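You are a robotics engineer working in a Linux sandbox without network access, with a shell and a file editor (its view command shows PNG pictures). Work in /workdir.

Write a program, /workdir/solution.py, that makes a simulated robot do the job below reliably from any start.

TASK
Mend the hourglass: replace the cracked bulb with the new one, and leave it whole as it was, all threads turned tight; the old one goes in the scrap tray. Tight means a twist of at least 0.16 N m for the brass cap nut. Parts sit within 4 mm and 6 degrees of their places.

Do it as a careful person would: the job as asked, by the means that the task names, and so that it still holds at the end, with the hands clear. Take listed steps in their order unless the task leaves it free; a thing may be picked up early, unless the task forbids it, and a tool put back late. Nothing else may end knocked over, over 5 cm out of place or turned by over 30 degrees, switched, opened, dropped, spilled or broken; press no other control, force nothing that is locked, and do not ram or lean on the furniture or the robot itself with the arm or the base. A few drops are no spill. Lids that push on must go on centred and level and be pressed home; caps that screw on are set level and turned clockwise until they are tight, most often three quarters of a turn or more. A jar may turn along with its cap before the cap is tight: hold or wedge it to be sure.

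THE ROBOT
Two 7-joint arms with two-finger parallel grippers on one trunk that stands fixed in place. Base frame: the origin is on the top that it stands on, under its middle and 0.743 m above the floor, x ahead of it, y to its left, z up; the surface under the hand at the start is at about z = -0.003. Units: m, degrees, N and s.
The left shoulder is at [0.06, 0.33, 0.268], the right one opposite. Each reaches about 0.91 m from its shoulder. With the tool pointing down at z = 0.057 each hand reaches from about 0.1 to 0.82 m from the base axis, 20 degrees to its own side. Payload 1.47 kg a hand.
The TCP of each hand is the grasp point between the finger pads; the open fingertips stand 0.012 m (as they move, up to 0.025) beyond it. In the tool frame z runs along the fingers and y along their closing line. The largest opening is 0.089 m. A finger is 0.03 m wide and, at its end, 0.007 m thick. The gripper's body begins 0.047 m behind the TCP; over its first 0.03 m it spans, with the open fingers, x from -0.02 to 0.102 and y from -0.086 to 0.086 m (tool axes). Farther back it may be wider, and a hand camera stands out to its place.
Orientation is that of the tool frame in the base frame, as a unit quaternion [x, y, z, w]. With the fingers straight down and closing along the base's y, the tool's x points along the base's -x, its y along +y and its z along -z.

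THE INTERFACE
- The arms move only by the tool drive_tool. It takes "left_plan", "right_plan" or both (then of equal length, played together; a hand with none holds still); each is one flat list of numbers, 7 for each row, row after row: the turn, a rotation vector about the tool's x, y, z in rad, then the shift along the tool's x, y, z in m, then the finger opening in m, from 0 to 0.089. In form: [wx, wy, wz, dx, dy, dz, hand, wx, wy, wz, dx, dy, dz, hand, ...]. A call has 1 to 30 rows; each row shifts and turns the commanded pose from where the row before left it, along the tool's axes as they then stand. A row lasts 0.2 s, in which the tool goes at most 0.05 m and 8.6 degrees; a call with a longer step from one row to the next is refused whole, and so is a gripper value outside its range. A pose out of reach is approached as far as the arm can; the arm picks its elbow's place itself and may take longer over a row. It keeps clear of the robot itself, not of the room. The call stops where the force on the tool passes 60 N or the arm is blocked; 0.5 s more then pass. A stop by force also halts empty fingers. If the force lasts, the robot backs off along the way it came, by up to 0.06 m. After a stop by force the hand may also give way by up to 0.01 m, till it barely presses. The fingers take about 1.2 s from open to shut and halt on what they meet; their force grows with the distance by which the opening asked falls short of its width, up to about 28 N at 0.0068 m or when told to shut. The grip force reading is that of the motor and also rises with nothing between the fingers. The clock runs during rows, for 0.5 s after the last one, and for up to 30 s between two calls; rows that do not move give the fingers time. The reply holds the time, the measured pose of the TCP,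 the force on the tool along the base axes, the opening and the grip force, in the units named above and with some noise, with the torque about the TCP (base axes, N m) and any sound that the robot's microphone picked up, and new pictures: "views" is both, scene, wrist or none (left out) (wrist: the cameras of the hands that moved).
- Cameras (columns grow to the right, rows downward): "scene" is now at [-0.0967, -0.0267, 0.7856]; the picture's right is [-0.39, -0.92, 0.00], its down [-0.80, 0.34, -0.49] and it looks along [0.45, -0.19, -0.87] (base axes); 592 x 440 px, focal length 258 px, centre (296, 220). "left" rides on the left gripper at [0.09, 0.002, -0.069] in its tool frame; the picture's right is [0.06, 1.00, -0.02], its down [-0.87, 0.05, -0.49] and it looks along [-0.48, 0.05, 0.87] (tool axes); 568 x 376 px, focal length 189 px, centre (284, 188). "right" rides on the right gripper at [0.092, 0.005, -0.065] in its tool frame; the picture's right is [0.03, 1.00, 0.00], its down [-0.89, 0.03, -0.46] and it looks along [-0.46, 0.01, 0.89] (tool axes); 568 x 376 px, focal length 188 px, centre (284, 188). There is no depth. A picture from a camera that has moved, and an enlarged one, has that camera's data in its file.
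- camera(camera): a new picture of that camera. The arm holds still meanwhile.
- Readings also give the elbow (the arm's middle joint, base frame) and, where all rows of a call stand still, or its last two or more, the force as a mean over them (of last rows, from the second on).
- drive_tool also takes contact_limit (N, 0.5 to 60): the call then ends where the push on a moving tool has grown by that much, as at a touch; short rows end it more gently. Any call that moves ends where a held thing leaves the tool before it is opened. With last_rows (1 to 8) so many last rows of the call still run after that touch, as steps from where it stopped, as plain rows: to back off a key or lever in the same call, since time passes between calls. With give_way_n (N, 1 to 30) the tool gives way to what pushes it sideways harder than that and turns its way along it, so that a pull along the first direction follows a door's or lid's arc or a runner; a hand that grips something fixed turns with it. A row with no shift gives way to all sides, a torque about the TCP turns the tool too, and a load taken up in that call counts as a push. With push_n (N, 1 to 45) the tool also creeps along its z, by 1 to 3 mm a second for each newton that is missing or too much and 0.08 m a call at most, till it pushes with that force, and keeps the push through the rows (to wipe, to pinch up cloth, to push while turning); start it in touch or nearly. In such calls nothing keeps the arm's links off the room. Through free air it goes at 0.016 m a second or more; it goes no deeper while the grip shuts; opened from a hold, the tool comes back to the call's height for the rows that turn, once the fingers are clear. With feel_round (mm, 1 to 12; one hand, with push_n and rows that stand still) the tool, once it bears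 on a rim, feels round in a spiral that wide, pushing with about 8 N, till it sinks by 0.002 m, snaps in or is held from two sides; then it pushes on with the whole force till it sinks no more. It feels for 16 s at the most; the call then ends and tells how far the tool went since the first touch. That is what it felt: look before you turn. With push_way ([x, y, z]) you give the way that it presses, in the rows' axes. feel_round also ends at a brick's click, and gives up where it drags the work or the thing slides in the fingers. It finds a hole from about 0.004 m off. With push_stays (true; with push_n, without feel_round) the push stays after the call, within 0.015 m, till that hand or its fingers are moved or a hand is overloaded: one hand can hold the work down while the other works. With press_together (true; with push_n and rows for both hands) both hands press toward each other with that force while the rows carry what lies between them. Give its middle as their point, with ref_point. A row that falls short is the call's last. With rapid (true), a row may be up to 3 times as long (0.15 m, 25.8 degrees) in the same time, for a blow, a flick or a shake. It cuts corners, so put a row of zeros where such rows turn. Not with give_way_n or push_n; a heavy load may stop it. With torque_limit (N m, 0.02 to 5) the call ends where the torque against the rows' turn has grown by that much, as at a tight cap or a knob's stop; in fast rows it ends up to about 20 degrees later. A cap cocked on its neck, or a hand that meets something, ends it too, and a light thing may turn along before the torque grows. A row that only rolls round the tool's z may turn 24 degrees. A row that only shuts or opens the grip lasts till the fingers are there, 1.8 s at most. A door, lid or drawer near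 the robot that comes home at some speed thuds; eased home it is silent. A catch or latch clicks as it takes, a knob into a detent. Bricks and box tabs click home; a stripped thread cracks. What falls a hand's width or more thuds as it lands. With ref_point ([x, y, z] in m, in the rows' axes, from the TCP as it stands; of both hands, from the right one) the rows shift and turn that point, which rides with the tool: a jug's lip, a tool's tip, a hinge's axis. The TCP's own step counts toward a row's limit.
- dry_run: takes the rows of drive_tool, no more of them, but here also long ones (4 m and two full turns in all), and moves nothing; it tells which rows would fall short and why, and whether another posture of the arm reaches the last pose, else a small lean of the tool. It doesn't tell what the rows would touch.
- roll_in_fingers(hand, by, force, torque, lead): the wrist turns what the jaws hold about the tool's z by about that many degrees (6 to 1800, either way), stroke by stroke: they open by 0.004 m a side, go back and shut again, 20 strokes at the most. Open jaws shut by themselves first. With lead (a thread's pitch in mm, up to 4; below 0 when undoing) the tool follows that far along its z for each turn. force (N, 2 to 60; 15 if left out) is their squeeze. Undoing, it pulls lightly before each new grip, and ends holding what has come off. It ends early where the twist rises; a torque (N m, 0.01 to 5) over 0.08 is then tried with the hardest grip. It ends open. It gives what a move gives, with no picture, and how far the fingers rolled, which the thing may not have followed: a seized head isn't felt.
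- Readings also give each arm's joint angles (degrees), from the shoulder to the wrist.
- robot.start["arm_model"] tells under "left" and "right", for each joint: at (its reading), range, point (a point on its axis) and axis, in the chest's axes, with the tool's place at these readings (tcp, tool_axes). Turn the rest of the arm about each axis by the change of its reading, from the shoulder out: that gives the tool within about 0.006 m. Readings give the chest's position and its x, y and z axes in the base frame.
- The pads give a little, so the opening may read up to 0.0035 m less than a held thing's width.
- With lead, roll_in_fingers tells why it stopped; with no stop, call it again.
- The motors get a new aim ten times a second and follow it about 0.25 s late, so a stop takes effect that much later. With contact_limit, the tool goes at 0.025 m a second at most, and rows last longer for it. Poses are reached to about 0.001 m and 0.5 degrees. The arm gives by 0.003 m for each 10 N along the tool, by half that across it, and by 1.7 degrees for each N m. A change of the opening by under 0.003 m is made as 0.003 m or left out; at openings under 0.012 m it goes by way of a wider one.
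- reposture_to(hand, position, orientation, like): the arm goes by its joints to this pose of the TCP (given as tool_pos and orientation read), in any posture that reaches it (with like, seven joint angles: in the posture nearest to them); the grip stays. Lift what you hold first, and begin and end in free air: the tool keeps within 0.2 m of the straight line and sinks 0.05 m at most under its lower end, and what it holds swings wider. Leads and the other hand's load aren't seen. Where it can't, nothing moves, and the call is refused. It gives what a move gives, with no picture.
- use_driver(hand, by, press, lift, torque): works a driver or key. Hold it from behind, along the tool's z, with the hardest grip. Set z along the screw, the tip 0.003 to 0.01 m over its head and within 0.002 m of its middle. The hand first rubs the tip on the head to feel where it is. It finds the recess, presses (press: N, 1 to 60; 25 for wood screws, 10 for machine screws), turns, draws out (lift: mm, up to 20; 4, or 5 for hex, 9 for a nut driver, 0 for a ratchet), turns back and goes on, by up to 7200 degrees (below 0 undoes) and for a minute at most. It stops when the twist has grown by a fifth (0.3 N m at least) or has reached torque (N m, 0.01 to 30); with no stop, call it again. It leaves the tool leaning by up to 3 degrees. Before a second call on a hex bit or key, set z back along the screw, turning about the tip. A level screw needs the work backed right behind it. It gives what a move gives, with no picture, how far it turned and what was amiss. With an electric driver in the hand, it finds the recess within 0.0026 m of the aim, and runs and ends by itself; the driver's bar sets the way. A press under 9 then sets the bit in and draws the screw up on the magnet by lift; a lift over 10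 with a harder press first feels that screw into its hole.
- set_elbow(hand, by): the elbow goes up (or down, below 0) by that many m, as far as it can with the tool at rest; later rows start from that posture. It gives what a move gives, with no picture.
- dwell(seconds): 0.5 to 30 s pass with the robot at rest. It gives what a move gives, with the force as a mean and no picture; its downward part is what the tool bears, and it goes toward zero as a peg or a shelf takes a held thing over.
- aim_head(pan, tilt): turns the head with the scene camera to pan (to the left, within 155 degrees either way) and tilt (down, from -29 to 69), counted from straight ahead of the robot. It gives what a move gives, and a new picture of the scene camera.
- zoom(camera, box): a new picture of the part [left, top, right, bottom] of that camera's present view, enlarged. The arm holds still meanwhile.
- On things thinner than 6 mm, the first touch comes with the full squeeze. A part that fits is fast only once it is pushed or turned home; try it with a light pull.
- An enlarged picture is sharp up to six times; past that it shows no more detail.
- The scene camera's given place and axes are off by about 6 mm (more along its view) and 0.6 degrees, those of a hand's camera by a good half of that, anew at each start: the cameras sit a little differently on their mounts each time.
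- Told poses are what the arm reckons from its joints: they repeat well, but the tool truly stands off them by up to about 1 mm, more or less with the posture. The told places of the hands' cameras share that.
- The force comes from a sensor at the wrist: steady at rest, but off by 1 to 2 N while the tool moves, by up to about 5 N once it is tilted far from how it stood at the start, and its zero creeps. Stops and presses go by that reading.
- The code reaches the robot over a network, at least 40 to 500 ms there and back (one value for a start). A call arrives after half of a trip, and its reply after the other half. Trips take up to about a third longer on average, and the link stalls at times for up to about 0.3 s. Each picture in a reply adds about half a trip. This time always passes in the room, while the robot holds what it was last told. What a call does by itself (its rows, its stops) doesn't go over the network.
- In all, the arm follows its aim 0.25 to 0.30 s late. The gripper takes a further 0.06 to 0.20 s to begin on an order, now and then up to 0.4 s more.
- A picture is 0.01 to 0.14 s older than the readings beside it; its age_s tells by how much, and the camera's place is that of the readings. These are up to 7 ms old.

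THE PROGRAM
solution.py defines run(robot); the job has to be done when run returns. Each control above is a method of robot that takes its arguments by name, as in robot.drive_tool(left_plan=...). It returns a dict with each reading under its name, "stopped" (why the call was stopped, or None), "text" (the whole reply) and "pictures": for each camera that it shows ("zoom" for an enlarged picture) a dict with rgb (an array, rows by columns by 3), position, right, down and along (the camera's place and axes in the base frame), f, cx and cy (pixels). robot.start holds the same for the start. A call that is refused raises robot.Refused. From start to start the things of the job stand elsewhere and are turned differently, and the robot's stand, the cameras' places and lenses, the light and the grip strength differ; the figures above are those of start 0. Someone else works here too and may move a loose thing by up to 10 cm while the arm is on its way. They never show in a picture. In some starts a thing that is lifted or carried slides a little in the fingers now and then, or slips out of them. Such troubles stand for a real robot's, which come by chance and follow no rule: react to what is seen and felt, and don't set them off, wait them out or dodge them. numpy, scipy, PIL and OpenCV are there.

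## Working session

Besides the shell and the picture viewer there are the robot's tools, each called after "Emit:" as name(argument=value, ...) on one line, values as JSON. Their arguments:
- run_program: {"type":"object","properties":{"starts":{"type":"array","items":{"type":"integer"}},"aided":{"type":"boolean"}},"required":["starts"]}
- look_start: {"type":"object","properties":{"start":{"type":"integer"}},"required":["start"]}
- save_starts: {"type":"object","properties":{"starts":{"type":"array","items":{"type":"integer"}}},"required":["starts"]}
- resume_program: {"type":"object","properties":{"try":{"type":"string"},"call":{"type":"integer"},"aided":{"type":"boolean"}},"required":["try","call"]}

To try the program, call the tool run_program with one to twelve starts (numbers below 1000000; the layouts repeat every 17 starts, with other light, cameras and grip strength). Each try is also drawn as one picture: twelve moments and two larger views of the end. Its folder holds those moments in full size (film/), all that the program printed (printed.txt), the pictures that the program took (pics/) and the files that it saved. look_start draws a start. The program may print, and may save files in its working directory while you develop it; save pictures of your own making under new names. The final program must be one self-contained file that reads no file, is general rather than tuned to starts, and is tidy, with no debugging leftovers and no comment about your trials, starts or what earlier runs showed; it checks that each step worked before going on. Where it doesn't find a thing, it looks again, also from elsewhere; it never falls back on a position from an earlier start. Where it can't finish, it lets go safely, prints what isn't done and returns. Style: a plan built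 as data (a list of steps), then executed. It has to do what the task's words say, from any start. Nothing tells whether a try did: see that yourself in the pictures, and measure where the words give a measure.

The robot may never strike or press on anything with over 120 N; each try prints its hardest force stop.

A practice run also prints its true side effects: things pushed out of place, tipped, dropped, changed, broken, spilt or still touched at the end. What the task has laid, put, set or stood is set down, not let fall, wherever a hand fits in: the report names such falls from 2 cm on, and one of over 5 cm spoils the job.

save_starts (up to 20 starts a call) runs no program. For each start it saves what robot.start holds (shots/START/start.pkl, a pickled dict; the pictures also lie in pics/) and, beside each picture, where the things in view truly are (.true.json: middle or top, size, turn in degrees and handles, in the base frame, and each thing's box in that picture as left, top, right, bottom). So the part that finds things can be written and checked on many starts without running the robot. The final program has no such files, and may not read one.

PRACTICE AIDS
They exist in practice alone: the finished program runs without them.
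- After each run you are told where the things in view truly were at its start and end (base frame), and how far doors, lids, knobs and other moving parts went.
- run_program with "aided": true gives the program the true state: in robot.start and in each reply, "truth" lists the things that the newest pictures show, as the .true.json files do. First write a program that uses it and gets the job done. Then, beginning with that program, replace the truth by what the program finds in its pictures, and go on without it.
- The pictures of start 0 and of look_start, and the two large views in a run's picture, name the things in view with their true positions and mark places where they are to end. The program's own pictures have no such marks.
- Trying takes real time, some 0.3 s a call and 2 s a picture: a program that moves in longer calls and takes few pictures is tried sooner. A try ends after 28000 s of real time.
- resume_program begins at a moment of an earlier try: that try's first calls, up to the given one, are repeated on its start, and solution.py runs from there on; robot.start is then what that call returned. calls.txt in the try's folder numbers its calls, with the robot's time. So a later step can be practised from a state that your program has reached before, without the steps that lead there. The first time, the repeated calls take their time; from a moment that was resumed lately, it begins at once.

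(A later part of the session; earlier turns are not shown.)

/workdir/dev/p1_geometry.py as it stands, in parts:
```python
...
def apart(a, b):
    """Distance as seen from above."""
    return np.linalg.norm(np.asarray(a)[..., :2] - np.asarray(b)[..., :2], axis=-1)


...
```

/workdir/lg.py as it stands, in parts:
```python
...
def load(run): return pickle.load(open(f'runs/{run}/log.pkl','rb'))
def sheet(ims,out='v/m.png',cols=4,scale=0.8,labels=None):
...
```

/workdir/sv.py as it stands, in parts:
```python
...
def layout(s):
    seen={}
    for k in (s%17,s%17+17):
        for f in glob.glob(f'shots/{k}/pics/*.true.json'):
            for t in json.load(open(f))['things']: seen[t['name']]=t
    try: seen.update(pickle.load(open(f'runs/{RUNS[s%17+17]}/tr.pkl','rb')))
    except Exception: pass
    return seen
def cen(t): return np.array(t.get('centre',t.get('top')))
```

```bash
cd /workdir && cat dev/explore9.py; cat lg.py vis.py sv.py t6.py cal.py t1.py
```

```text
import numpy as np, cv2, pickle, time
from scipy.spatial.transform import Rotation

def wrap(a): return (np.asarray(a)+180.0)%360.0-180.0
def heading(v): return np.degrees(np.arctan2(v[1],v[0]))
def unit(deg): 
    a=np.radians(deg); return np.stack([np.cos(a),np.sin(a),0*a],-1)
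def downward(yaw):
    c,s,_=unit(yaw); return np.array([[c,s,0],[s,-c,0],[0,0,-1.]])
UP=np.array([0,0,1.])
def project(c,P):
    d=np.asarray(P)-c['position']; z=d@c['along']
    return np.stack([c['cx']+c['f']*(d@c['right'])/z,c['cy']+c['f']*(d@c['down'])/z],-1)
LOG=[]; LOGF=open('log.txt','w')
def log(*a): print(*a,file=LOGF,flush=True)
class Arm:
    def __init__(s,robot,side):
        s.r=robot;s.side=side;s.last=robot.start;s.w=0.089
        s.shoulder=np.array([0.06,0.33 if side=='left' else -0.33,0.268]); s.sg=1 if side=='right' else -1
        c=robot.camera(camera=side)['pictures'][side]
        s.cp=s.R.T@(c['position']-s.p); s.cR=s.R.T@np.array([c['right'],c['down'],c['along']]).T; s.f=c['f']
    @property
    def p(s): return np.array(s.last[s.side+'_tool_pos'])
    @property
    def R(s): return Rotation.from_quat(s.last[s.side+'_orientation']).as_matrix()
    @property
    def yaw(s): return heading(s.R[:,0])
    def az(s,p): return heading(np.array(p)[:2]-s.shoulder[:2])
    @property
    def twist(s): return float(wrap(s.yaw-s.az(s.p)))
    def g(s,k): return s.last.get(s.side+'_'+k)
    def show(s,tag=''):
        log(tag,'t',s.last['clock'],s.p,'tw %.1f'%s.twist,s.R[:2,2].round(3),'F',s.g('mean force') or s.g('force'),'T',s.g('torque'),'w',s.g('width'),s.g('grip_force'),'q',np.round(s.g('joint angles')).astype(int).tolist(),str(s.last['stopped'])[:150],{k:v for k,v in s.last.items() if not k.startswith(('left','right','chest','head','truth','clock','text','pict','stopped','arm_m'))})
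    def call(s,name,**kw):
        s.last=getattr(s.r,name)(**kw)
        if s.last['stopped'] or 'sound' in s.last['text']: s.show('   !')
        return s.last
    def rows(s,rows,**kw):
        for i in range(0,len(rows),30):
            s.call('drive_tool',**{s.side+'_plan':[float(x) for r in rows[i:i+30] for x in r]},**kw)
            if s.last['stopped']: break
        return s.last['stopped']
    def follow(s,poses,still=0,**kw):
        p0,R0=s.p,s.R; rows=[]
        for p,R in poses:
            rows.append([*np.round(Rotation.from_matrix(R0.T@R).as_rotvec(),7),*np.round(R0.T@(p-p0),7),s.w]); p0,R0=p,R
        return s.rows(rows+[[0]*6+[s.w]]*still,**kw)
    def go(s,p=None,tw=None,w=None,step=0.04,yaw=None,**kw):
        p0=s.p; p=p0 if p is None else np.array(p,float); t0=s.twist
        if w is not None: s.w=w
        if tw is None: tw=float(wrap((s.yaw if yaw is None else yaw)-s.az(p)))
        a0,a1=s.az(p0),s.az(p); r0,r1=[np.linalg.norm((q-s.shoulder)[:2]) for q in (p0,p)]
        L=np.sqrt((np.radians(a1-a0)*max(r0,r1))**2+(r1-r0)**2+(p-p0)[2]**2)
        n=int(max(1,np.ceil(L/step),np.ceil(abs(a1-a0)/8)))
        turn=a1+tw-a0-t0; part=np.clip(turn,-8.2*n,8.2*n); poses=[]
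        for f in np.arange(1,n+1)/n:
            q=s.shoulder+unit(a0+(a1-a0)*f)*(r0+(r1-r0)*f); q[2]=p0[2]+(p-p0)[2]*f
            poses.append((q,downward(a0+t0+part*f)))
        m=int(np.ceil(abs(turn-part)/23.9))
        poses+=[(q,downward(a0+t0+part+(turn-part)*(i+1)/m)) for i in range(m)]
        return s.follow(poses,**kw)
    def z(s,z,**kw): return s.go([*s.p[:2],z],**kw)
    def grip(s,w):
        s.w=w; return s.rows([[0]*6+[w]]*2)
    def natural(s,p,tw):
        d=np.array(p)-s.shoulder; h=np.hypot(*d[:2])-0.076; v=d[2]+0.247; D=np.hypot(h,v); a,b=0.2977,0.3512
        lean=np.degrees(np.arctan2(h,v)-np.arccos((a*a+D*D-b*b)/(2*a*D)))-10.16
        bend=180-np.degrees(np.arccos((a*a+b*b-D*D)/(2*a*b)))+22.9
        return [s.sg*s.az(p),lean,0,bend,0,180-lean-bend,-s.sg*tw]
    def repost(s,p,tw):
        s.call('reposture_to',hand=s.side,position=[float(x) for x in p],orientation=[float(x) for x in Rotation.from_matrix(downward(s.az(p)+tw)).as_quat()],like=[float(x) for x in s.natural(p,tw)]); log('nat',np.round(s.natural(p,tw))); s.show('repost')
    def cam(s):
        A=s.R@s.cR
        return dict(position=s.p+s.R@s.cp,right=A[:,0],down=A[:,1],along=A[:,2],f=s.f,cx=284.,cy=188.)
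    def keep(s,r,name,tag):
        c=dict(r['pictures'][name]); c.update(p=s.p,R=s.R,tag=tag,truth=r.get('truth'),w=s.g('width'),side=s.side); LOG.append(c); see(r); return c
    def snap(s,tag=''): return s.keep(s.r.camera(camera=s.side),s.side,tag)
    def zoom(s,P,rad,tag=''):
        c=s.cam(); P=np.array(P); uv=project(c,P); h=max(32,c['f']*rad/((P-c['position'])@c['along'])); h=min(h,187); w=h*568/376
        u=np.clip(uv[0],w,568-w); v=np.clip(uv[1],h,376-h)
        return s.keep(s.r.zoom(camera=s.side,box=[int(u-w),int(v-h),int(u+w),int(v+h)]),'zoom',tag)
TR={}
def see(r):
    for t in r.get('truth') or []: TR[t['name']]=t
def C(n): return np.array(TR[n].get('centre',TR[n].get('top')))
def dump(): pickle.dump(LOG,open('log.pkl','wb'))
def run(robot):
    try: main(robot)
    finally: dump()
def main(robot):
    robot.start.update(robot.dwell(seconds=0.5)); a=Arm(robot,'left'); a.snap('x'); a.keep(robot.camera(camera='scene'),'scene','x')
    s=0.129/0.136; z0=-0.005; H=C('hourglass stand')
    def at(P,h): return np.array([P[0],P[1],z0+h*s])
    def views(P,h,rads,tag,tws=(-90,0,90)):
        for tw in tws:
            a.go(P+UP*h,tw)
            for r in rads: a.zoom(P,r,tag) if r else a.snap(tag)
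    def tr(*ns):
        a.snap('x'); log('   ',[(n,TR[n]['centre'],TR[n]['yaw'],TR[n]['tilt']) for n in ns])
    ys=[TR['hourglass stand']['yaw']+90+180+120*k for k in range(3)]; y=min(ys,key=lambda y:abs(wrap(y-a.az(H)))); tw=float(wrap(y-a.az(H)))
    a.go(at(H,0.22),tw,w=0.05); a.go(at(H,0.148)+UP*0.026,tw,contact_limit=3); a.go(at(H,0.148)+UP*0.026,tw);a.grip(0); a.show('ringgrip'); a.zoom(a.p-UP*0.02,0.03,'ringgrip')
    a.z(a.p[2]+0.015,contact_limit=5,step=0.003,still=2); a.show('ringlift'); a.z(0.23); a.zoom(a.p-UP*0.02,0.03,'ringheld'); tr('cork collar','cracked bulb')
    Q=np.array([0.16,0.09,z0]); a.go([*Q[:2],0.23],-60); a.z(z0+0.036); a.zoom(a.p-UP*0.02,0.03,'ringheld2');a.z(z0+0.015,contact_limit=2,step=0.002); a.grip(0.05); a.z(z0+0.08); a.zoom(Q+UP*0.01,0.03,'ringpark'); a.snap('ringpark'); a.z(0.25); tr('cork collar')
    a.w=0.066; views(at(H,0.156),0.08,[0.075,0.02],'oldbulb',(tw+90,tw))
    a.go(at(H,0.128),tw,contact_limit=4); a.go(at(H,0.128),tw); a.show('around'); a.snap('around'); a.grip(0); a.show('bulbgrip'); a.snap('bulbgrip'); tr('cracked bulb')
    a.z(a.p[2]+0.015,contact_limit=8,step=0.003,still=2); a.show('bulblift'); a.z(at(H,0.128)[2]+0.175,still=3); a.show('up'); a.zoom(a.p-UP*0.03,0.05,'bulbheld'); tr('cracked bulb')
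    T=np.array([0.204,0.521,0]); a.go([*T[:2],a.p[2]],0); a.z(0.12); a.zoom(a.p-UP*0.03,0.05,'bulbheld2'); tr('cracked bulb'); a.z(0.08,contact_limit=2,step=0.002); a.grip(0.07); a.z(0.24); a.snap('intray'); tr('cracked bulb')
    views(at(H,0.025),0.2,[0.075,0.025],'socket',(tw+120,tw))
    B=C('new bulb'); views(at(B,0.136),0.1,[0.075,0.02],'newbulb',(-90,0,90))
    a.go(at(B,0.108),90,contact_limit=4); a.go(at(B,0.108),90); a.grip(0); a.show('newgrip'); a.zoom(a.p-UP*0.03,0.05,'newgrip'); tr('new bulb')
    a.z(at(H,0.128)[2]+0.175,still=3); a.show('up'); a.zoom(a.p-UP*0.03,0.05,'newheld'); tr('new bulb')
    a.go([*H[:2],a.p[2]],tw); a.go(at(H,0.128)+UP*0.015,tw); a.go(at(H,0.128)+UP*0.012,tw); a.zoom(a.p-UP*0.03,0.05,'newover'); a.zoom(at(H,0.04),0.03,'newover'); tr('new bulb')
    a.z(a.p[2]-0.02,contact_limit=4,step=0.002); a.grip(0.066); tr('new bulb','hourglass stand'); a.z(0.24); a.zoom(at(H,0.156),0.075,'newin'); a.zoom(at(H,0.156),0.02,'newin')
    a.go([*Q[:2],0.23],-60,w=0.05); a.z(z0+0.035); a.go(Q+UP*0.026,-60); a.grip(0); a.z(0.23); B=C('new bulb'); a.go([*B[:2],0.23],tw); a.go(at(B,0.16)+UP*0.026,tw); a.z(a.p[2]-0.02,contact_limit=4,step=0.002); a.grip(0.05); a.z(0.25); a.zoom(at(H,0.156),0.03,'ringon'); tr('new bulb','cork collar')
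    P=np.array([0.299,-0.082,z0]); ys=[-113+270+120*k for k in range(3)]; yp=min(ys,key=lambda y:abs(wrap(y-a.az(P))))
    a.go([*P[:2],0.25],yaw=yp); a.z(0.06); a.go(at(P,0.012)+UP*0.028,yaw=yp); a.grip(0); a.z(0.25); a.go([*H[:2],0.25],tw); a.go(at(H,0.195)+UP*0.028,tw); a.snap('plateover'); tr('walnut top plate','hourglass stand')
    for k in range(3): a.zoom(at(H,0.19)+0.052*s*unit(TR['hourglass stand']['yaw']+90+120*k),0.01,'hole')
    a.z(a.p[2]-0.03,contact_limit=5,step=0.002); a.grip(0.045); a.z(0.25); a.zoom(at(H,0.17),0.075,'plateon'); tr('walnut top plate','hourglass stand')
    N=np.array([0.37,0.019,z0]); a.go([*N[:2],0.25],0,w=0.035); a.z(0.04); a.go(N+UP*0.0265); a.grip(0); a.z(0.24)
    n=C('hourglass stand')+0.052*s*unit(TR['hourglass stand']['yaw']+90); a.go([*n[:2],0.24],156); a.go(at(n,0.182)+UP*0.0265,156); a.z(a.p[2]-0.01,contact_limit=3,step=0.001); a.zoom(a.p-UP*0.02,0.02,'nuton')
    def nut(): a.snap('x'); log([(t['centre'],t['yaw'],t['tilt']) for t in LOG[-1]['truth'] if t['name']=='brass cap nut' and t['centre'][2]>0.1])
    nut(); d=np.radians(23.9)
    a.rows([[0,0,0,0,0,0.001,0],[0]*7,[0]*7]); a.show('press')
    for j in range(4):
        a.rows([[0,0,d,0,0,0.001*d/6.28,0]]*3+[[0]*7]*2); a.show('turn'); nut()
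    z=a.p[2]; a.z(z+0.005,contact_limit=4,step=0.001); a.show('pull'); nut(); a.z(z)
import pickle,sys,glob,numpy as np,cv2
def load(run): return pickle.load(open(f'runs/{run}/log.pkl','rb'))
def sheet(ims,out='v/m.png',cols=4,scale=0.8,labels=None):
    h=max(i.shape[0] for i in ims);w=max(i.shape[1] for i in ims); rows=(len(ims)+cols-1)//cols
    W=np.zeros((rows*h,cols*w,3),np.uint8)
    for k,i in enumerate(ims):
        i=np.ascontiguousarray(i).copy()
        if i.ndim==2: i=np.dstack([i]*3)
        if labels: cv2.putText(i,str(labels[k]),(4,16),0,0.5,(255,255,0),1)
        W[k//cols*h:k//cols*h+i.shape[0],k%cols*w:k%cols*w+i.shape[1]]=i
    cv2.imwrite(out,cv2.resize(W,None,fx=scale,fy=scale,interpolation=cv2.INTER_AREA)[...,::-1])
exec(open('dev/p1_geometry.py').read()); 
import os
exec(open('dev/p2_shapes.py' if os.path.exists('dev/p2_shapes.py') else 'dev/shp.py').read()); exec(open('dev/p3_vision.py').read())
from lg import *
def V(c,err=np.zeros(6)):
    if c['rgb'].shape[0]==440: return View(c)
    return View(c,Pose(c['p'],c['R']),c['w'],c.get('err',err) if not np.any(err) else err)
def draw(v,outline,pose,im=None,up=1,gain=1.0):
    if im is None:
        im=(255*(v.rgb/255.)**(1/gain)).astype(np.uint8); im[v.clear==0]=im[v.clear==0]//2+np.array([0,0,50],np.uint8)
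        im=cv2.resize(im,None,fx=up,fy=up)
    px,n,sh=trace(v,outline,pose)
    for p in px[sh]:
        if np.abs(p).max()<2000: cv2.circle(im,tuple(np.round(((p+.5)*up-.5)*16).astype(int).tolist()),14,(0,255,255),-1,cv2.LINE_AA,4)
    return im
def truth(c,n): return [t for t in c['truth'] or [] if t['name']==n]
def tpose(t,d,dy=90):
    return Pose(np.array([*t['centre'][:2],t['foot_top_z'][0]]),turned((t['yaw']+dy)*UP),t['size'][0]/d)
def ringres(views,outline,pose,acc,key):
    # per-ring least squares for (dr,dz)
    for v in views:
        w=max(1,0.5*MM/v.pixel_size(pose.origin))
        for name,o,cen in key:
            b,e,n,q=nearest_edges(v,o,pose,w)
            if not len(b): continue
            f=lambda b:((v.project(pose.point(b))-e)*n).sum(1)/w
            rad=b-cen; rad[:,2]=0; r=np.linalg.norm(rad,axis=1); rad/=r[:,None]
            m=f(b); J=np.column_stack([f(b+MM*.1*rad)-m,f(b+MM*.1*UP)-m])*10; W=q/(1+m*m)**2
            for i in range(len(b)): acc.setdefault((name,round(r[i]*1e3,1),round((b[i,2]-cen[2])*1e3,1)),[]).append((*J[i],m[i],W[i],q[i]*(abs(m[i])<1.5)))
def report(acc):
    for k,a in sorted(acc.items(),key=lambda x:(x[0][0],x[0][2])):
        a=np.array(a); J,m,W=a[:,:2],a[:,2],a[:,3]
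        print(k[0],k[1],k[2],len(a),'d',(-np.linalg.solve(J.T*W@J+np.eye(2),J.T@(W*m))).round(2),'q %.2f'%a[:,4].mean())
from vis import *
import json
RUNS={int(r.split('start')[1]):r[5:] for r in sorted(glob.glob('runs/01[01]_start*'))}
def layout(s):
    seen={}
    for k in (s%17,s%17+17):
        for f in glob.glob(f'shots/{k}/pics/*.true.json'):
            for t in json.load(open(f))['things']: seen[t['name']]=t
    try: seen.update(pickle.load(open(f'runs/{RUNS[s%17+17]}/tr.pkl','rb')))
    except Exception: pass
    return seen
def cen(t): return np.array(t.get('centre',t.get('top')))
from sv import *
import time
def ring(r,z,n=8): return r*toward(np.arange(n)*360/n)+z*UP
WOOD=((-.15,-.06,-.9),(.16,.06,.6))
K={
'leaflet':(wires([(0,-205,260),(-95,-205,0),(-95,205,0),(0,205,260),(0,-205,260)],14),[(((.2,-.1,0.1),(1,.35,1.5)),np.array([(-.095*(1-f),y,.26*f) for f in (.1,.35,.6,.85) for y in np.linspace(-.18,.18,6)]))],range(-32,33,4),(.95,1.05,1.15),(.45,-.5),(.7,.5),.1),
'scrap':(oblong(175,117,32,8),[(((.4,-.1,-.8),(1.3,.35,.35)),grid((-.06,-.035),(.06,.035),.06,.025)+[0,.005,0])],range(0,180,8),(.95,1.05),(.12,-.6),(.45,.65),.07),
'hourglass stand':(np.vstack([BASE,copies(RIM,.159*UP)]),[(((.25,-.5,-1.6),(1.5,.1,0)),ring(.055,.02,12)),(WOOD,ring(.1,0))],(0,),(.94,1,1.06),(.1,-.6),(.48,.6),.068),
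'new bulb':(np.vstack([GLASS,PLUG,SAND]),[(((.08,.04,-.3),(.8,.5,.7)),ring(.014,.02,6)),(WOOD,ring(.06,0))],(0,),(.96,1.04),(.08,-.6),(.5,.6),.026),
'cork rest':(oblong(80,80,16,6),[(((-.8,-.25,-.4),(-.1,.25,.4)),ring(.03,.016)),(WOOD,ring(.075,0))],range(0,90,10),(.95,1.05),(.1,-.6),(.5,.6),.04),
}
tags=sys.argv[1].split(',')
sets=[(s,[c for c in load(RUNS[s]) if c['tag'] in tags]) for s in sorted(RUNS)]+[(s,[c for c in load(f'008_start{s}') if c['tag'].startswith('survey')]) for s in (0,1,8,9,10,14) if len(tags)==2]
for s,cs in sets:
    vs=[View(c) if 'scene' in c['tag'] else V(c) for c in cs]; T=layout(s); out=[]; taken=[(.06,.33,.07),(.06,-.33,.07),(0,0,.06)]
    for n,(o,col,tu,sz,lo,hi,r) in K.items():
        t0=time.time(); st=.012 if n in('leaflet','scrap') else .006; G=grid(lo,hi,st,-.006); A=np.array(taken); G=G[(apart(G[:,None],A)>A[:,2]+r-.01).all(1)]
        p,sc=search(vs,o,Pose(0*UP,np.eye(3)),G,st,tu,sz,col); taken.append((*p.origin[:2],r))
        _,s2=search(vs,o,Pose(0*UP,np.eye(3)),G[apart(G,p.origin)>2*r],st,tu,sz,col)
        out.append('%s %.2f/%.2f %3s'%(n[:4],sc,s2,'%.0f'%(1e3*apart(p.origin,cen(T[n]))) if n in T else '?'))
    print('%2d'%s,' | '.join(out))
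from sv import *
TOP=np.vstack([RIM,KNOB,copies(NUT,POSTS+.012*UP)]); CAL={}
for s in (0,8,10,14):
    L=load(f'008_start{s}'); vs=[V(c) for c in L if c['tag']=='top']
    t=[t for c in L[:8] for t in truth(c,'walnut top plate')][0]; p0=tpose(t,0.136); ps=[]
    for v in vs:
        p,sc=search([v],TOP,p0,0.01,0.001); p,sc=fit([v],TOP,p,z=3*MM,yaw=2); ps.append(p)
    A=np.vstack([np.hstack([np.eye(3),-v.tool.axes[:,:2]]) for v in vs]); x=np.linalg.lstsq(A,np.concatenate([p.origin for p in ps]),rcond=None)[0]
    for v in vs: v.correct([*x[3:],0,0,0,0])
    p,sc=fit(vs,TOP,Pose(x[:3],ps[0].axes,p0.scale),z=5*MM,yaw=2,scale=.03,tilt=.1,mount=(3*MM,3*MM,0,.4,.4,.4))
    e=vs[0].error.copy(); e[2]=p.origin[2]-p0.origin[2]; p.origin[2]=p0.origin[2]
    CAL[s]=(e,p); print(s,e.round(4),p.origin,p.scale,t)
pickle.dump({s:(e,p.origin,p.axes,p.scale) for s,(e,p) in CAL.items()},open('cal.pkl','wb'))
from vis import *
posts=0.052*toward(np.array([0,120,240.]))
rim=lathe([(0,0),(68,1),(68,10.5),(66.5,12),(0,12)],72,creases=(2,3))
knob=lathe([(8,18),(12,22),(12,29),(9.5,32),(0,32)],24)
nutp=[(0,0),(9.8,0),(9.8,10),(6,14.5),(3,16),(0,16.5)]
nuts=[lathe(nutp,30,creases=(2,),centre=p+.012*UP) for p in posts]
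top=np.vstack([rim,knob,*nuts]); acc={}; ims=[]; import time
for s in (0,1,8,9,10,14):
    L=load(f'008_start{s}'); cs=[c for c in L if c['tag']=='top']; vs=[V(c) for c in cs]
    t=[t for c in L[:8] for t in truth(c,'walnut top plate')][0]; p0=tpose(t,0.136); t0=time.time()
    ps=[]
    for v in vs:
        p,sc=search([v],top,p0,0.01,0.001); p,sc=fit([v],top,p,z=3*MM,yaw=2); ps.append(p)
    A=np.vstack([np.hstack([np.eye(3),-v.tool.axes[:,:2]]) for v in vs]); x=np.linalg.lstsq(A,np.concatenate([p.origin for p in ps]),rcond=None)[0]
    for v in vs: v.correct([*x[3:],0,0,0,0])
    p,sc=fit(vs,top,Pose(x[:3],ps[0].axes,p0.scale),z=5*MM,yaw=2,scale=.03,tilt=.1,mount=(3*MM,3*MM,0,.4,.4,.4))
    print(s,'%.2f'%sc,((p.origin-p0.origin)*1e3).round(1),'%.1f %.3f %.3f'%(p.yaw-p0.yaw,p.scale,p0.scale),(vs[0].error*[1e3,1e3,1e3,1,1,1]).round(2),'%.1fs'%(time.time()-t0),[((fit([v],top,p,z=MM,yaw=1)[0].origin-p.origin)*1e3).round(2).tolist() for v in vs])
    ringres(vs,top,p,acc,[('rim',rim,0*UP),('knob',knob,0*UP)]+[('nut',n,q+.012*UP) for n,q in zip(nuts,posts)])
    ims.append(draw(vs[1],top,p,up=1.5,gain=1.3))
report(acc); sheet(ims[:4],cols=2,scale=1)
```

View /workdir/start0/pics/000_scene.png

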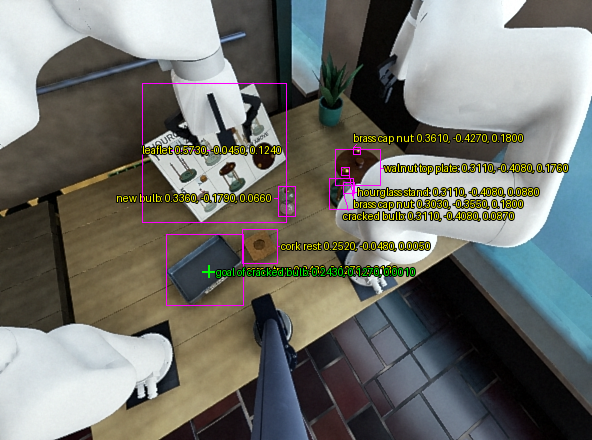

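```bash
cd /workdir && sed -n '/^def main/,$p' solution.py; cat > t8.py <<'E'
from sv import *
for s in range(17):
    T=layout(s)
    def f(n): return '%s(%.2f,%.2f,%4.0f)'%(n[:5],*cen(T[n])[:2],T[n].get('yaw',0)) if n in T else n[:5]+'?'
    h=cen(T['hourglass stand']) if 'hourglass stand' in T else np.zeros(3)
    print(s,*[f(n) for n in ('hourglass stand','new bulb','scrap','cork rest','leaflet')],'dL %.2f dR %.2f dM %.2f'%(apart(h,(.06,.33)),apart(h,(.06,-.33)),apart(h,(0,0))))
print(layout(0))
E
python t8.py; ls runs; ls runs/008_start14; python -c "
import pickle;d=pickle.load(open('shots/1/start.pkl','rb'));print({k:v for k,v in d.items() if k not in('pictures','text')})"
```

```text
def main(robot):
    see(robot.start)
    L=Arm(robot,'left'); R=Arm(robot,'right')
    for n,c in robot.start['pictures'].items():
        a=R if n=='right' else L; a.keep(robot.start,n,'start_'+n)
    for a in (L,R): a.z(0.43); L.last=R.last=a.last
    for a,p in ((L,(0.36,0.33,0.43)),(R,(0.36,-0.3,0.43)))[::1 if L.p[1]<0.3 else -1]:
        a.repost(p,0); L.last=R.last=a.last
    L.snap('s0'); R.snap('s0'); L.keep(robot.aim_head(pan=0,tilt=62),'scene','s0scene')
    L.keep(robot.zoom(camera='scene',box=[96,70,496,367]),'zoom','s0scenezoom')
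    for a in (L,R):
        p=a.p; a.go((0.34,-a.sg*0.08,0.43),0); L.last=R.last=a.last; a.snap('s1'); a.go(p,0); L.last=R.last=a.last
    pickle.dump(TR,open('tr.pkl','wb'))
    if 'hourglass stand' not in TR: return
    H=C('hourglass stand'); t=TR['hourglass stand']; s=t['size'][0]/0.136
    if not -0.3<H[1]<-0.19: return
    m=robot.start['arm_model']['right']
    def fk(q):
        Rm=np.eye(3); t=np.zeros(3)
        for p,a,d in zip(m['point'],m['axis'],np.array(q)-m['at']):
            a=np.array(a)/np.linalg.norm(a); S=Rotation.from_rotvec(a*np.radians(d)).as_matrix(); t=t+Rm@(np.array(p)-S@p); Rm=Rm@S
        return Rm@m['tcp']+t+robot.start['chest position'],Rm@np.array(m['tool_axes']).T
    phi=R.az(H); log('phi',phi)
    for j,q in enumerate(([0,-60,-20,130,0,110,0],[phi+45,-35,-100,115,0,90,0],[phi+70,-35,-130,105,0,90,0],[phi+90,-20,-150,90,0,90,0],[phi+110,20,-160,105,0,90,0],[min(170,phi+135),35,-170,115,0,90,0])):
        p,Rm=fk(q)
        try: R.call('reposture_to',hand='right',position=p.tolist(),orientation=Rotation.from_matrix(Rm).as_quat().tolist(),like=[float(x) for x in q])
        except robot.Refused as e: log('refused',q,e); continue
        log(np.round(q),p.round(3)); R.show('posture'); L.last=R.last
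        if j==0: L.go([H[0]+0.05,H[1]+0.1,0.3],90); R.last=L.last; L.show('over')
        L.snap('posture'); L.keep(robot.camera(camera='scene'),'scene','posture')
        for k in range(3):
            n=H+0.052*s*unit(t['yaw']+90+120*k); n[2]=0.2*s
            if np.linalg.norm((n-R.shoulder)[:2])>0.21: continue
            R1=downward(L.az(n)+110); R0=L.R; out=[]
            for sg,cnt in ((-1,6),(1,28)):
                rows=[[*Rotation.from_matrix(R0.T@R1).as_rotvec(),*(R0.T@(n-L.p)),0.03]]+[[0,0,sg*np.radians(10),0,0,0,0.03]]*cnt
                r=robot.dry_run(left_plan=[float(x) for q in rows for x in q]); x=re.search(r'\(row (\d+): ([^;]*)',r['text'])
                out.append((110-sg*10*(int(x[1])-1),x[2]) if x else 'free')
            log('   ',k,'d %.3f'%np.linalg.norm((n-R.shoulder)[:2]),'dir %.0f'%wrap(heading(R.shoulder-n)-L.az(n)),'head %.0f'%R.az(n),out)
import re
0 hourg(0.31,-0.41,-111) new b(0.34,-0.18,  14) scrap(0.24,0.13, -71) cork (0.25,-0.05, -81) leafl(0.57,-0.04, -68) dL 0.78 dR 0.26 dM 0.51
1 hourg(0.24,-0.20,-133) new b(0.38,-0.03,  -1) scrap(0.29,0.20,-109) cork (0.30,-0.03, -87) leafl(0.57,-0.07,-106) dL 0.56 dR 0.22 dM 0.31
2 hourg(0.32,-0.11, -99) new b(0.17,0.08, -36) scrap(0.30,0.28, -91) cork (0.33,0.10, -52) leafl(0.60,0.09,-106) dL 0.51 dR 0.34 dM 0.34
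3 hourg(0.33,-0.12, -64) new b(0.23,0.06,-127) scrap(0.27,0.45, -91) cork (0.25,0.26, -71) leafl(0.58,0.21, -94) dL 0.53 dR 0.34 dM 0.35
4 hourg(0.27,-0.01, -69) new b(0.43,0.03, -50) scrap(0.28,0.50,-105) cork ? leafl? dL 0.39 dR 0.39 dM 0.27
5 hourg(0.23,-0.20, -92) new b(0.26,-0.04,-114) scrap(0.31,0.29,-109) cork (0.32,0.09,-102) leafl(0.60,0.01, -93) dL 0.56 dR 0.21 dM 0.30
6 hourg(0.16,0.11, -69) new b(0.33,0.29, 122) scrap(0.28,0.47, -90) cork (0.31,0.20, -88) leafl(0.48,0.28, -93) dL 0.24 dR 0.45 dM 0.19
7 hourg(0.29,0.04, -69) new b(0.36,0.29, 169) scrap(0.24,0.47, -85) cork (0.25,0.25,  89) leafl(0.54,0.27, -86) dL 0.37 dR 0.44 dM 0.29
8 hourg(0.16,-0.04,-125) new b(0.10,0.13,-158) scrap(0.24,0.46, -82) cork (0.23,0.28, -62) leafl(0.54,0.36, -90) dL 0.38 dR 0.31 dM 0.16
9 hourg(0.19,-0.24, -87) new b(0.32,-0.17, -95) scrap(0.26,0.22, -99) cork (0.32,-0.03,-134) leafl(0.61,0.07,-108) dL 0.58 dR 0.16 dM 0.30
10 hourg(0.32,-0.14, -66) new b(0.26,0.09, 100) scrap(0.30,0.38, -80) cork (0.31,0.18,-116) leafl(0.52,0.19, -90) dL 0.54 dR 0.32 dM 0.35
11 hourg(0.36,-0.05, -79) new b(0.40,0.18, 154) scrap(0.30,0.35, -75) cork (0.30,0.17, -92) leafl(0.56,0.28, -88) dL 0.48 dR 0.41 dM 0.36
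12 hourg(0.21,-0.05,-139) new b(0.40,0.13, -61) scrap(0.29,0.40, -84) cork (0.30,0.18, -91) leafl(0.63,0.24, -82) dL 0.41 dR 0.32 dM 0.22
13 hourg(0.28,-0.14,-146) new b(0.12,-0.05,   4) scrap(0.27,0.21,-108) cork (0.32,0.01,-117) leafl(0.57,0.00, -82) dL 0.52 dR 0.29 dM 0.32
14 hourg(0.32,0.17, -58) new b(0.34,0.28, -79) scrap(0.20,0.52,-100) cork ? leafl(0.58,0.31, -78) dL 0.30 dR 0.56 dM 0.36
15 hourg(0.21,-0.03, -77) new b(0.14,0.10, -67) scrap(0.25,0.44, -88) cork (0.24,0.26, -75) leafl(0.53,0.28, -95) dL 0.39 dR 0.34 dM 0.21
16 hourg(0.23,-0.28,-119) new b(0.41,-0.20, 150) scrap(0.29,0.16,-108) cork (0.26,0.00,-107) leafl(0.53,0.12,-101) dL 0.63 dR 0.18 dM 0.36
{'hourglass stand': {'name': 'hourglass stand', 'centre': [0.311, -0.408, 0.088], 'size': [0.139, 0.139, 0.181], 'yaw': -111.0, 'tilt': 0, 'foot_top_z': [-0.003, 0.178]}, 'new bulb': {'name': 'new bulb', 'centre': [0.336, -0.179, 0.066], 'size': [0.053, 0.051, 0.138], 'yaw': 14.0, 'tilt': 0, 'foot_top_z': [-0.003, 0.136]}, 'walnut top plate': {'name': 'walnut top plate', 'centre': [0.311, -0.408, 0.176], 'size': [0.139, 0.139, 0.033], 'yaw': -111.0, 'tilt': 0, 'foot_top_z': [0.16, 0.192]}, 'brass cap nut': {'name': 'brass cap nut', 'centre': [0.27, -0.441, 0.18], 'size': [0.02, 0.02, 0.017], 'yaw': -111.0, 'tilt': 0, 'foot_top_z': [0.172, 0.189]}, 'cracked bulb': {'name': 'cracked bulb', 'centre': [0.311, -0.408, 0.087], 'size': [0.053, 0.051, 0.138], 'yaw': -111.0, 'tilt': 0, 'foot_top_z': [0.017, 0.156]}, 'scrap': {'name': 'scrap', 'top': [0.243, 0.127, 0.001], 'size': [0.186, 0.123], 'yaw': -71.0}, 'cork rest': {'name': 'cork rest', 'centre': [0.252, -0.048, 0.005], 'size': [0.082, 0.082, 0.016], 'yaw': -81.0, 'tilt': 0, 'foot_top_z': [-0.003, 0.013]}, 'leaflet': {'name': 'leaflet', 'centre': [0.573, -0.045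, 0.124], 'size': [0.401, 0.184, 0.254], 'yaw': -68.0, 'tilt': 0, 'foot_top_z': [-0.003, 0.251]}, 'scrap tray': {'name': 'scrap tray', 'centre': [0.243, 0.127, 0.013], 'size': [0.192, 0.13, 0.033], 'yaw': -71.0, 'tilt': 0, 'foot_top_z': [-0.003, 0.03]}}
002_start10
004_start10
005_start10
006_start10
007_start10
007_start27
007_start44
008_start0
008_start1
008_start10
008_start14
008_start8
008_start9
009_start14
010_start17
010_start18
010_start19
010_start20
010_start21
010_start22
010_start23
010_start24
010_start25
010_start26
010_start28
010_start33
011_start22
011_start26
011_start27
011_start29
011_start30
011_start31
011_start32
011_start33
calls.txt
film
film.png
log.pkl
log.txt
pics
printed.txt
solution.py
{'stopped': None, 'clock': 0.0, 'left_tool_pos': [0.3162, -0.0512, 0.4154], 'left_orientation': [0.0, 1.0, 0.0, 0.0], 'left_force': [0.0, 0.0, 0.1], 'left_torque': [0.0, 0.0, 0.01], 'left_width': 0.0889, 'left_grip_force': 0.0, 'left_joint angles': [54.4, -1.2, 1.7, 87.3, 0.0, 93.8, -123.9], 'left_elbow': [0.086, 0.2912, 0.562], 'right_tool_pos': [0.3036, -0.406, 0.4103], 'right_orientation': [0.001, 1.0, 0.0, -0.001], 'right_force': [0.0, 0.0, 0.0], 'right_torque': [0.0, 0.0, 0.0], 'right_width': 0.0889, 'right_grip_force': 0.1, 'right_joint angles': [-54.0, -43.9, 19.6, 120.0, 13.7, 101.9, 143.3], 'right_elbow': [-0.024, -0.184, 0.5142], 'chest position': [0.0001, -0.0001, 0.2681], 'chest axes': [[1.0, -0.0001, 0.0], [0.0001, 1.0, 0.0], [0.0, 0.0, 1.0]], 'head pan, tilt': [-5.5, 62.5], 'arm_model': {'left': {'at': [54.38, -1.17, 1.69, 87.33, 0.01, 93.85, -123.95], 'range': [[-175.0, 175.0], [-116.0, 118.0], [-175.0, 175.0], [-3.0, 181.0], [-175.0, 175.0], [-95.0, 178.0], [-175.0, 175.0]], 'point': [[0.06, 0.33, 0.0], [0.06, 0.33, 0.0], [0.0565, 0.3349, 0.293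], [0.0858, 0.2913, 0.294], [0.2736, 0.012, 0.3943], [0.2736, 0.012, 0.3943], [0.3161, -0.051, 0.2973]], 'axis': [[0.0, 0.0, -1.0], [0.8129, 0.5824, 0.0], [0.0119, -0.0166, -0.9998], [0.8297, 0.5582, 0.0006], [-0.5569, 0.8279, -0.0669], [0.8297, 0.5582, 0.0004], [-0.0002, -0.0004, 1.0]], 'slides': [False, False, False, False, False, False, False], 'tcp': [0.3161, -0.0509, 0.1475], 'tool_axes': [[-1.0, 0.0003, -0.0002], [0.0003, 1.0, 0.0004], [0.0002, 0.0004, -1.0]]}, 'right': {'at': [-53.98, -43.87, 19.61, 120.03, 13.73, 101.89, 143.33], 'range': [[-175.0, 175.0], [-116.0, 118.0], [-175.0, 175.0], [-3.0, 181.0], [-175.0, 175.0], [-95.0, 178.0], [-175.0, 175.0]], 'point': [[0.06, -0.33, 0.0], [0.06, -0.33, 0.0], [-0.0594, -0.1657, 0.2112], [-0.0242, -0.1842, 0.2455], [0.2432, -0.3607, 0.3893], [0.2432, -0.3607, 0.3893], [0.304, -0.406, 0.2921]], 'axis': [[0.0, 0.0, 1.0], [0.8089, 0.588, 0.0], [-0.4075, 0.5606, 0.7209], [0.6196, 0.7496, -0.2327], [0.7847, -0.5852, 0.2045], [0.5979, 0.8016, -0.0004], [-0.0015, 0.0007, -1.0]], 'slides': [False, False, False, False, False, False, False], 'tcp': [0.3038, -0.4059, 0.1423], 'tool_axes': [[-1.0, 0.0007, 0.0015], [0.0007, 1.0, 0.0007], [-0.0015, 0.0007, -1.0]]}}}
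```

```bash
cd /workdir && python -c "
from lg import *
L=load('009_start14'); print([c['tag'] for c in L])
L=[c for c in L if c['tag']!='x']
sheet([c['rgb'] for c in L],cols=6,scale=.55,labels=[c['tag'] for c in L])
L=load('008_start14'); print([c['tag'] for c in L])
"; cat runs/009_start14/log.txt | cut -c1-260 | head -70
```

```text
['x', 'x', 'ringgrip', 'ringheld', 'x', 'ringheld2', 'ringpark', 'ringpark', 'x', 'oldbulb', 'oldbulb', 'oldbulb', 'oldbulb', 'around', 'bulbgrip', 'x', 'bulbheld', 'x', 'bulbheld2', 'x', 'intray', 'x', 'socket', 'socket', 'socket', 'socket', 'newbulb', 'newbulb', 'newbulb', 'newbulb', 'newbulb', 'newbulb', 'newgrip', 'x', 'newheld', 'x', 'newover', 'newover', 'x', 'x', 'newin', 'newin', 'ringon', 'x', 'plateover', 'x', 'hole', 'hole', 'hole', 'plateon', 'x', 'nuton', 'x', 'x', 'x', 'x', 'x', 'x']
['survey', 'survey', 'room', 'survey_scene', 'topfar', 'top', 'top', 'top', 'top', 'x', 'nut', 'nutoff', 'nutheld', 'stud', 'nutheld2', 'nutpark', 'nutpark', 'x', 'nut', 'nutoff', 'nutheld', 'stud', 'nutheld2', 'nutpark', 'nutpark', 'x', 'nut', 'nutoff', 'nutheld', 'stud', 'nutheld2', 'nutpark', 'nutpark', 'x', 'studs', 'studs', 'studs', 'plategrip', 'plateheld', 'plateheld2', 'platepark', 'platepark', 'platepark', 'ring', 'ring', 'ring', 'ring', 'ring', 'ring']
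ringgrip t 309.6 [0.3141 0.1636 0.1612] tw 10.3 [0.001 0.006] F [-0.23, -0.24, 0.84] T [0.03, -0.03, -0.01] w 0.034 27.3 q [0, -33, 33, 154, 20, 56, -6] None {}
ringlift t 312.1 [0.3139 0.1639 0.1763] tw 10.2 [-0.001 -0.004] F [-0.01, -0.03, 0.16] T [0.02, 0.0, 0.01] w 0.034 27.2 q [0, -35, 31, 153, 20, 60, -7] None {}
    [('cork collar', [0.312, 0.164, 0.209], -53.0, 0), ('cracked bulb', [0.313, 0.164, 0.078], -53.0, 0)]
   ! t 319.8 [0.1609 0.0894 0.0211] tw -60.0 [ 0.004 -0.003] F [0.2, -0.2, 0.6] T [0.01, 0.02, 0.0] w 0.034 27.3 q [40, -12, 33, 171, 19, 20, -73] stopped in row 7 (left hand): the force on the tool changed by as much as was asked; the commanded pose now lies 
    [('cork collar', [0.161, 0.09, 0.0], -157.0, 0)]
around t 335.9 [0.313  0.1642 0.1166] tw 10.5 [0.002 0.002] F [0.1, 0.1, 0.7] T [-0.02, 0.02, 0.0] w 0.0659 0.0 q [7, -26, 28, 159, 16, 45, -2] None {}
bulbgrip t 338.3 [0.3128 0.1637 0.1166] tw 10.6 [-0.004  0.001] F [-0.14, -0.08, 0.37] T [-0.01, -0.02, 0.0] w 0.0477 27.8 q [7, -25, 28, 159, 16, 45, -2] None {}
    [('cracked bulb', [0.313, 0.163, 0.078], -53.0, 0)]
bulblift t 340.8 [0.3126 0.164  0.1314] tw 10.6 [ 0.004 -0.001] F [0.14, -0.15, 0.02] T [0.02, 0.05, -0.01] w 0.0477 27.2 q [7, -28, 27, 158, 16, 48, -2] None {}
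up t 343.0 [0.3135 0.1642 0.2911] tw 10.5 [-0.002 -0.002] F [-0.26, 0.02, 0.46] T [0.01, 0.01, 0.0] w 0.0477 27.6 q [6, -38, 21, 137, 13, 79, -3] None {}
    [('cracked bulb', [0.314, 0.164, 0.252], -53.0, 0)]
    [('cracked bulb', [0.206, 0.521, 0.082], 22.0, 1)]
   ! t 352.4 [0.2061 0.5213 0.1017] tw 0.2 [-0.005  0.002] F [0.1, -0.3, 0.6] T [0.03, 0.01, 0.0] w 0.0477 27.6 q [-38, -38, -18, 171, -15, 47, 11] stopped in row 12 (left hand): the force on the tool changed by as much as was asked; the commanded pose now lie
    [('cracked bulb', [0.205, 0.522, 0.063], 23.0, 0)]
newgrip t 376.8 [0.3363 0.2782 0.0979] tw 89.7 [-0.003  0.   ] F [-0.13, -0.06, 0.67] T [0.01, -0.01, 0.01] w 0.0488 27.2 q [-23, -30, 38, 163, 26, 44, 70] None {}
    [('new bulb', [0.336, 0.278, 0.059], -79.0, 0)]
up t 379.5 [0.3359 0.2792 0.2911] tw 89.6 [-0.003  0.   ] F [-0.44, 0.22, 0.01] T [-0.04, -0.02, 0.0] w 0.0488 27.4 q [-24, -45, 25, 140, 17, 83, 71] None {}
    [('new bulb', [0.336, 0.279, 0.252], -79.0, 0)]
    [('new bulb', [0.314, 0.164, 0.089], 179.0, 0)]
   ! t 387.4 [0.3134 0.1639 0.117 ] tw 10.4 [-0.001 -0.006] F [-0.4, 0.1, 0.9] T [0.04, -0.02, 0.01] w 0.0488 27.6 q [8, -25, 26, 159, 16, 45, -2] stopped in row 9 (left hand): the force on the tool changed by as much as was asked; the commanded pose now lies 
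    [('new bulb', [0.313, 0.163, 0.078], 179.0, 0), ('hourglass stand', [0.313, 0.164, 0.079], -53.0, 0)]
   ! t 405.1 [0.3136 0.1624 0.161 ] tw 10.0 [-0.    -0.002] F [0.1, 0.0, 0.7] T [0.04, 0.02, -0.01] w 0.034 27.7 q [14, -30, 19, 155, 12, 54, 0] stopped in row 8 (left hand): the force on the tool changed by as much as was asked; the commanded pose now lies on
    [('new bulb', [0.313, 0.163, 0.078], 179.0, 0), ('cork collar', [0.313, 0.162, 0.14], -54.0, 0)]
    [('walnut top plate', [0.312, 0.163, 0.184], -53.0, 0), ('hourglass stand', [0.313, 0.164, 0.079], -53.0, 0)]
   ! t 425.6 [0.3134 0.1635 0.1847] tw 10.5 [ 0.005 -0.003] F [-0.5, -0.1, 1.2] T [0.09, -0.03, 0.02] w 0.0224 28.0 q [14, -33, 19, 153, 12, 59, 1] stopped in row 15 (left hand): the force on the tool changed by as much as was asked; the commanded pose now lie
    [('walnut top plate', [0.313, 0.163, 0.161], -53.0, 0), ('hourglass stand', [0.313, 0.164, 0.079], -53.0, 0)]
   ! t 445.3 [0.3531 0.1936 0.1875] tw 155.7 [0. 0.] F [0.2, 0.2, 0.8] T [-0.01, 0.02, 0.01] w 0.0188 28.0 q [-23, -37, 44, 148, 28, 64, 132] stopped in row 9 (left hand): the force on the tool changed by as much as was asked; the commanded pose now lies on th
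[([0.352, 0.194, 0.169], -12.0, 0)]
press t 447.0 [0.3531 0.1936 0.1875] tw 155.7 [0. 0.] F [-1.1, 0.55, 3.25] T [-0.02, 0.01, 0.01] w 0.0188 28.5 q [-23, -37, 44, 148, 28, 64, 132] None {}
turn t 448.6 [0.3528 0.1935 0.1872] tw 83.8 [-0.001  0.002] F [-1.33, 0.42, 3.83] T [0.03, 0.06, 0.02] w 0.0188 28.0 q [-8, -31, 30, 148, 17, 60, 69] None {}
[([0.352, 0.194, 0.169], -83.0, 0)]
turn t 450.5 [0.3527 0.1938 0.187 ] tw 12.3 [0.002 0.002] F [-1.0, 2.44, 3.99] T [0.01, 0.07, 0.02] w 0.0188 27.9 q [7, -28, 17, 149, 9, 58, 5] None {}
[([0.353, 0.193, 0.169], -155.0, 0)]
turn t 452.3 [0.3533 0.1938 0.187 ] tw -59.6 [ 0.001 -0.001] F [1.28, 0.64, 3.21] T [0.02, 0.05, -0.02] w 0.0188 27.3 q [21, -26, 4, 149, 2, 57, -61] None {}
[([0.353, 0.193, 0.169], 133.0, 0)]
turn t 454.2 [0.3536 0.1936 0.1868] tw -131.2 [0.002 0.   ] F [3.07, 0.49, 3.22] T [0.06, 0.08, 0.02] w 0.0188 27.8 q [34, -26, -8, 149, -5, 57, -127] None {}
[([0.353, 0.193, 0.169], 62.0, 0)]
   ! t 456.4 [0.3529 0.1939 0.1868] tw -131.2 [0.001 0.004] F [1.0, 0.0, 0.3] T [0.02, -0.01, -0.03] w 0.0188 27.7 q [34, -27, -8, 149, -5, 57, -127] stopped in row 6 (left hand): the force on the tool changed by as much as was asked; the commanded pose now li
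pull t 456.4 [0.3529 0.1939 0.1868] tw -131.2 [0.001 0.004] F [1.0, 0.0, 0.3] T [0.02, -0.01, -0.03] w 0.0188 27.7 q [34, -27, -8, 149, -5, 57, -127] stopped in row 6 (left hand): the force on the tool changed by as much as was asked; the commanded pose now li
[([0.352, 0.193, 0.169], 61.0, 0)]
```

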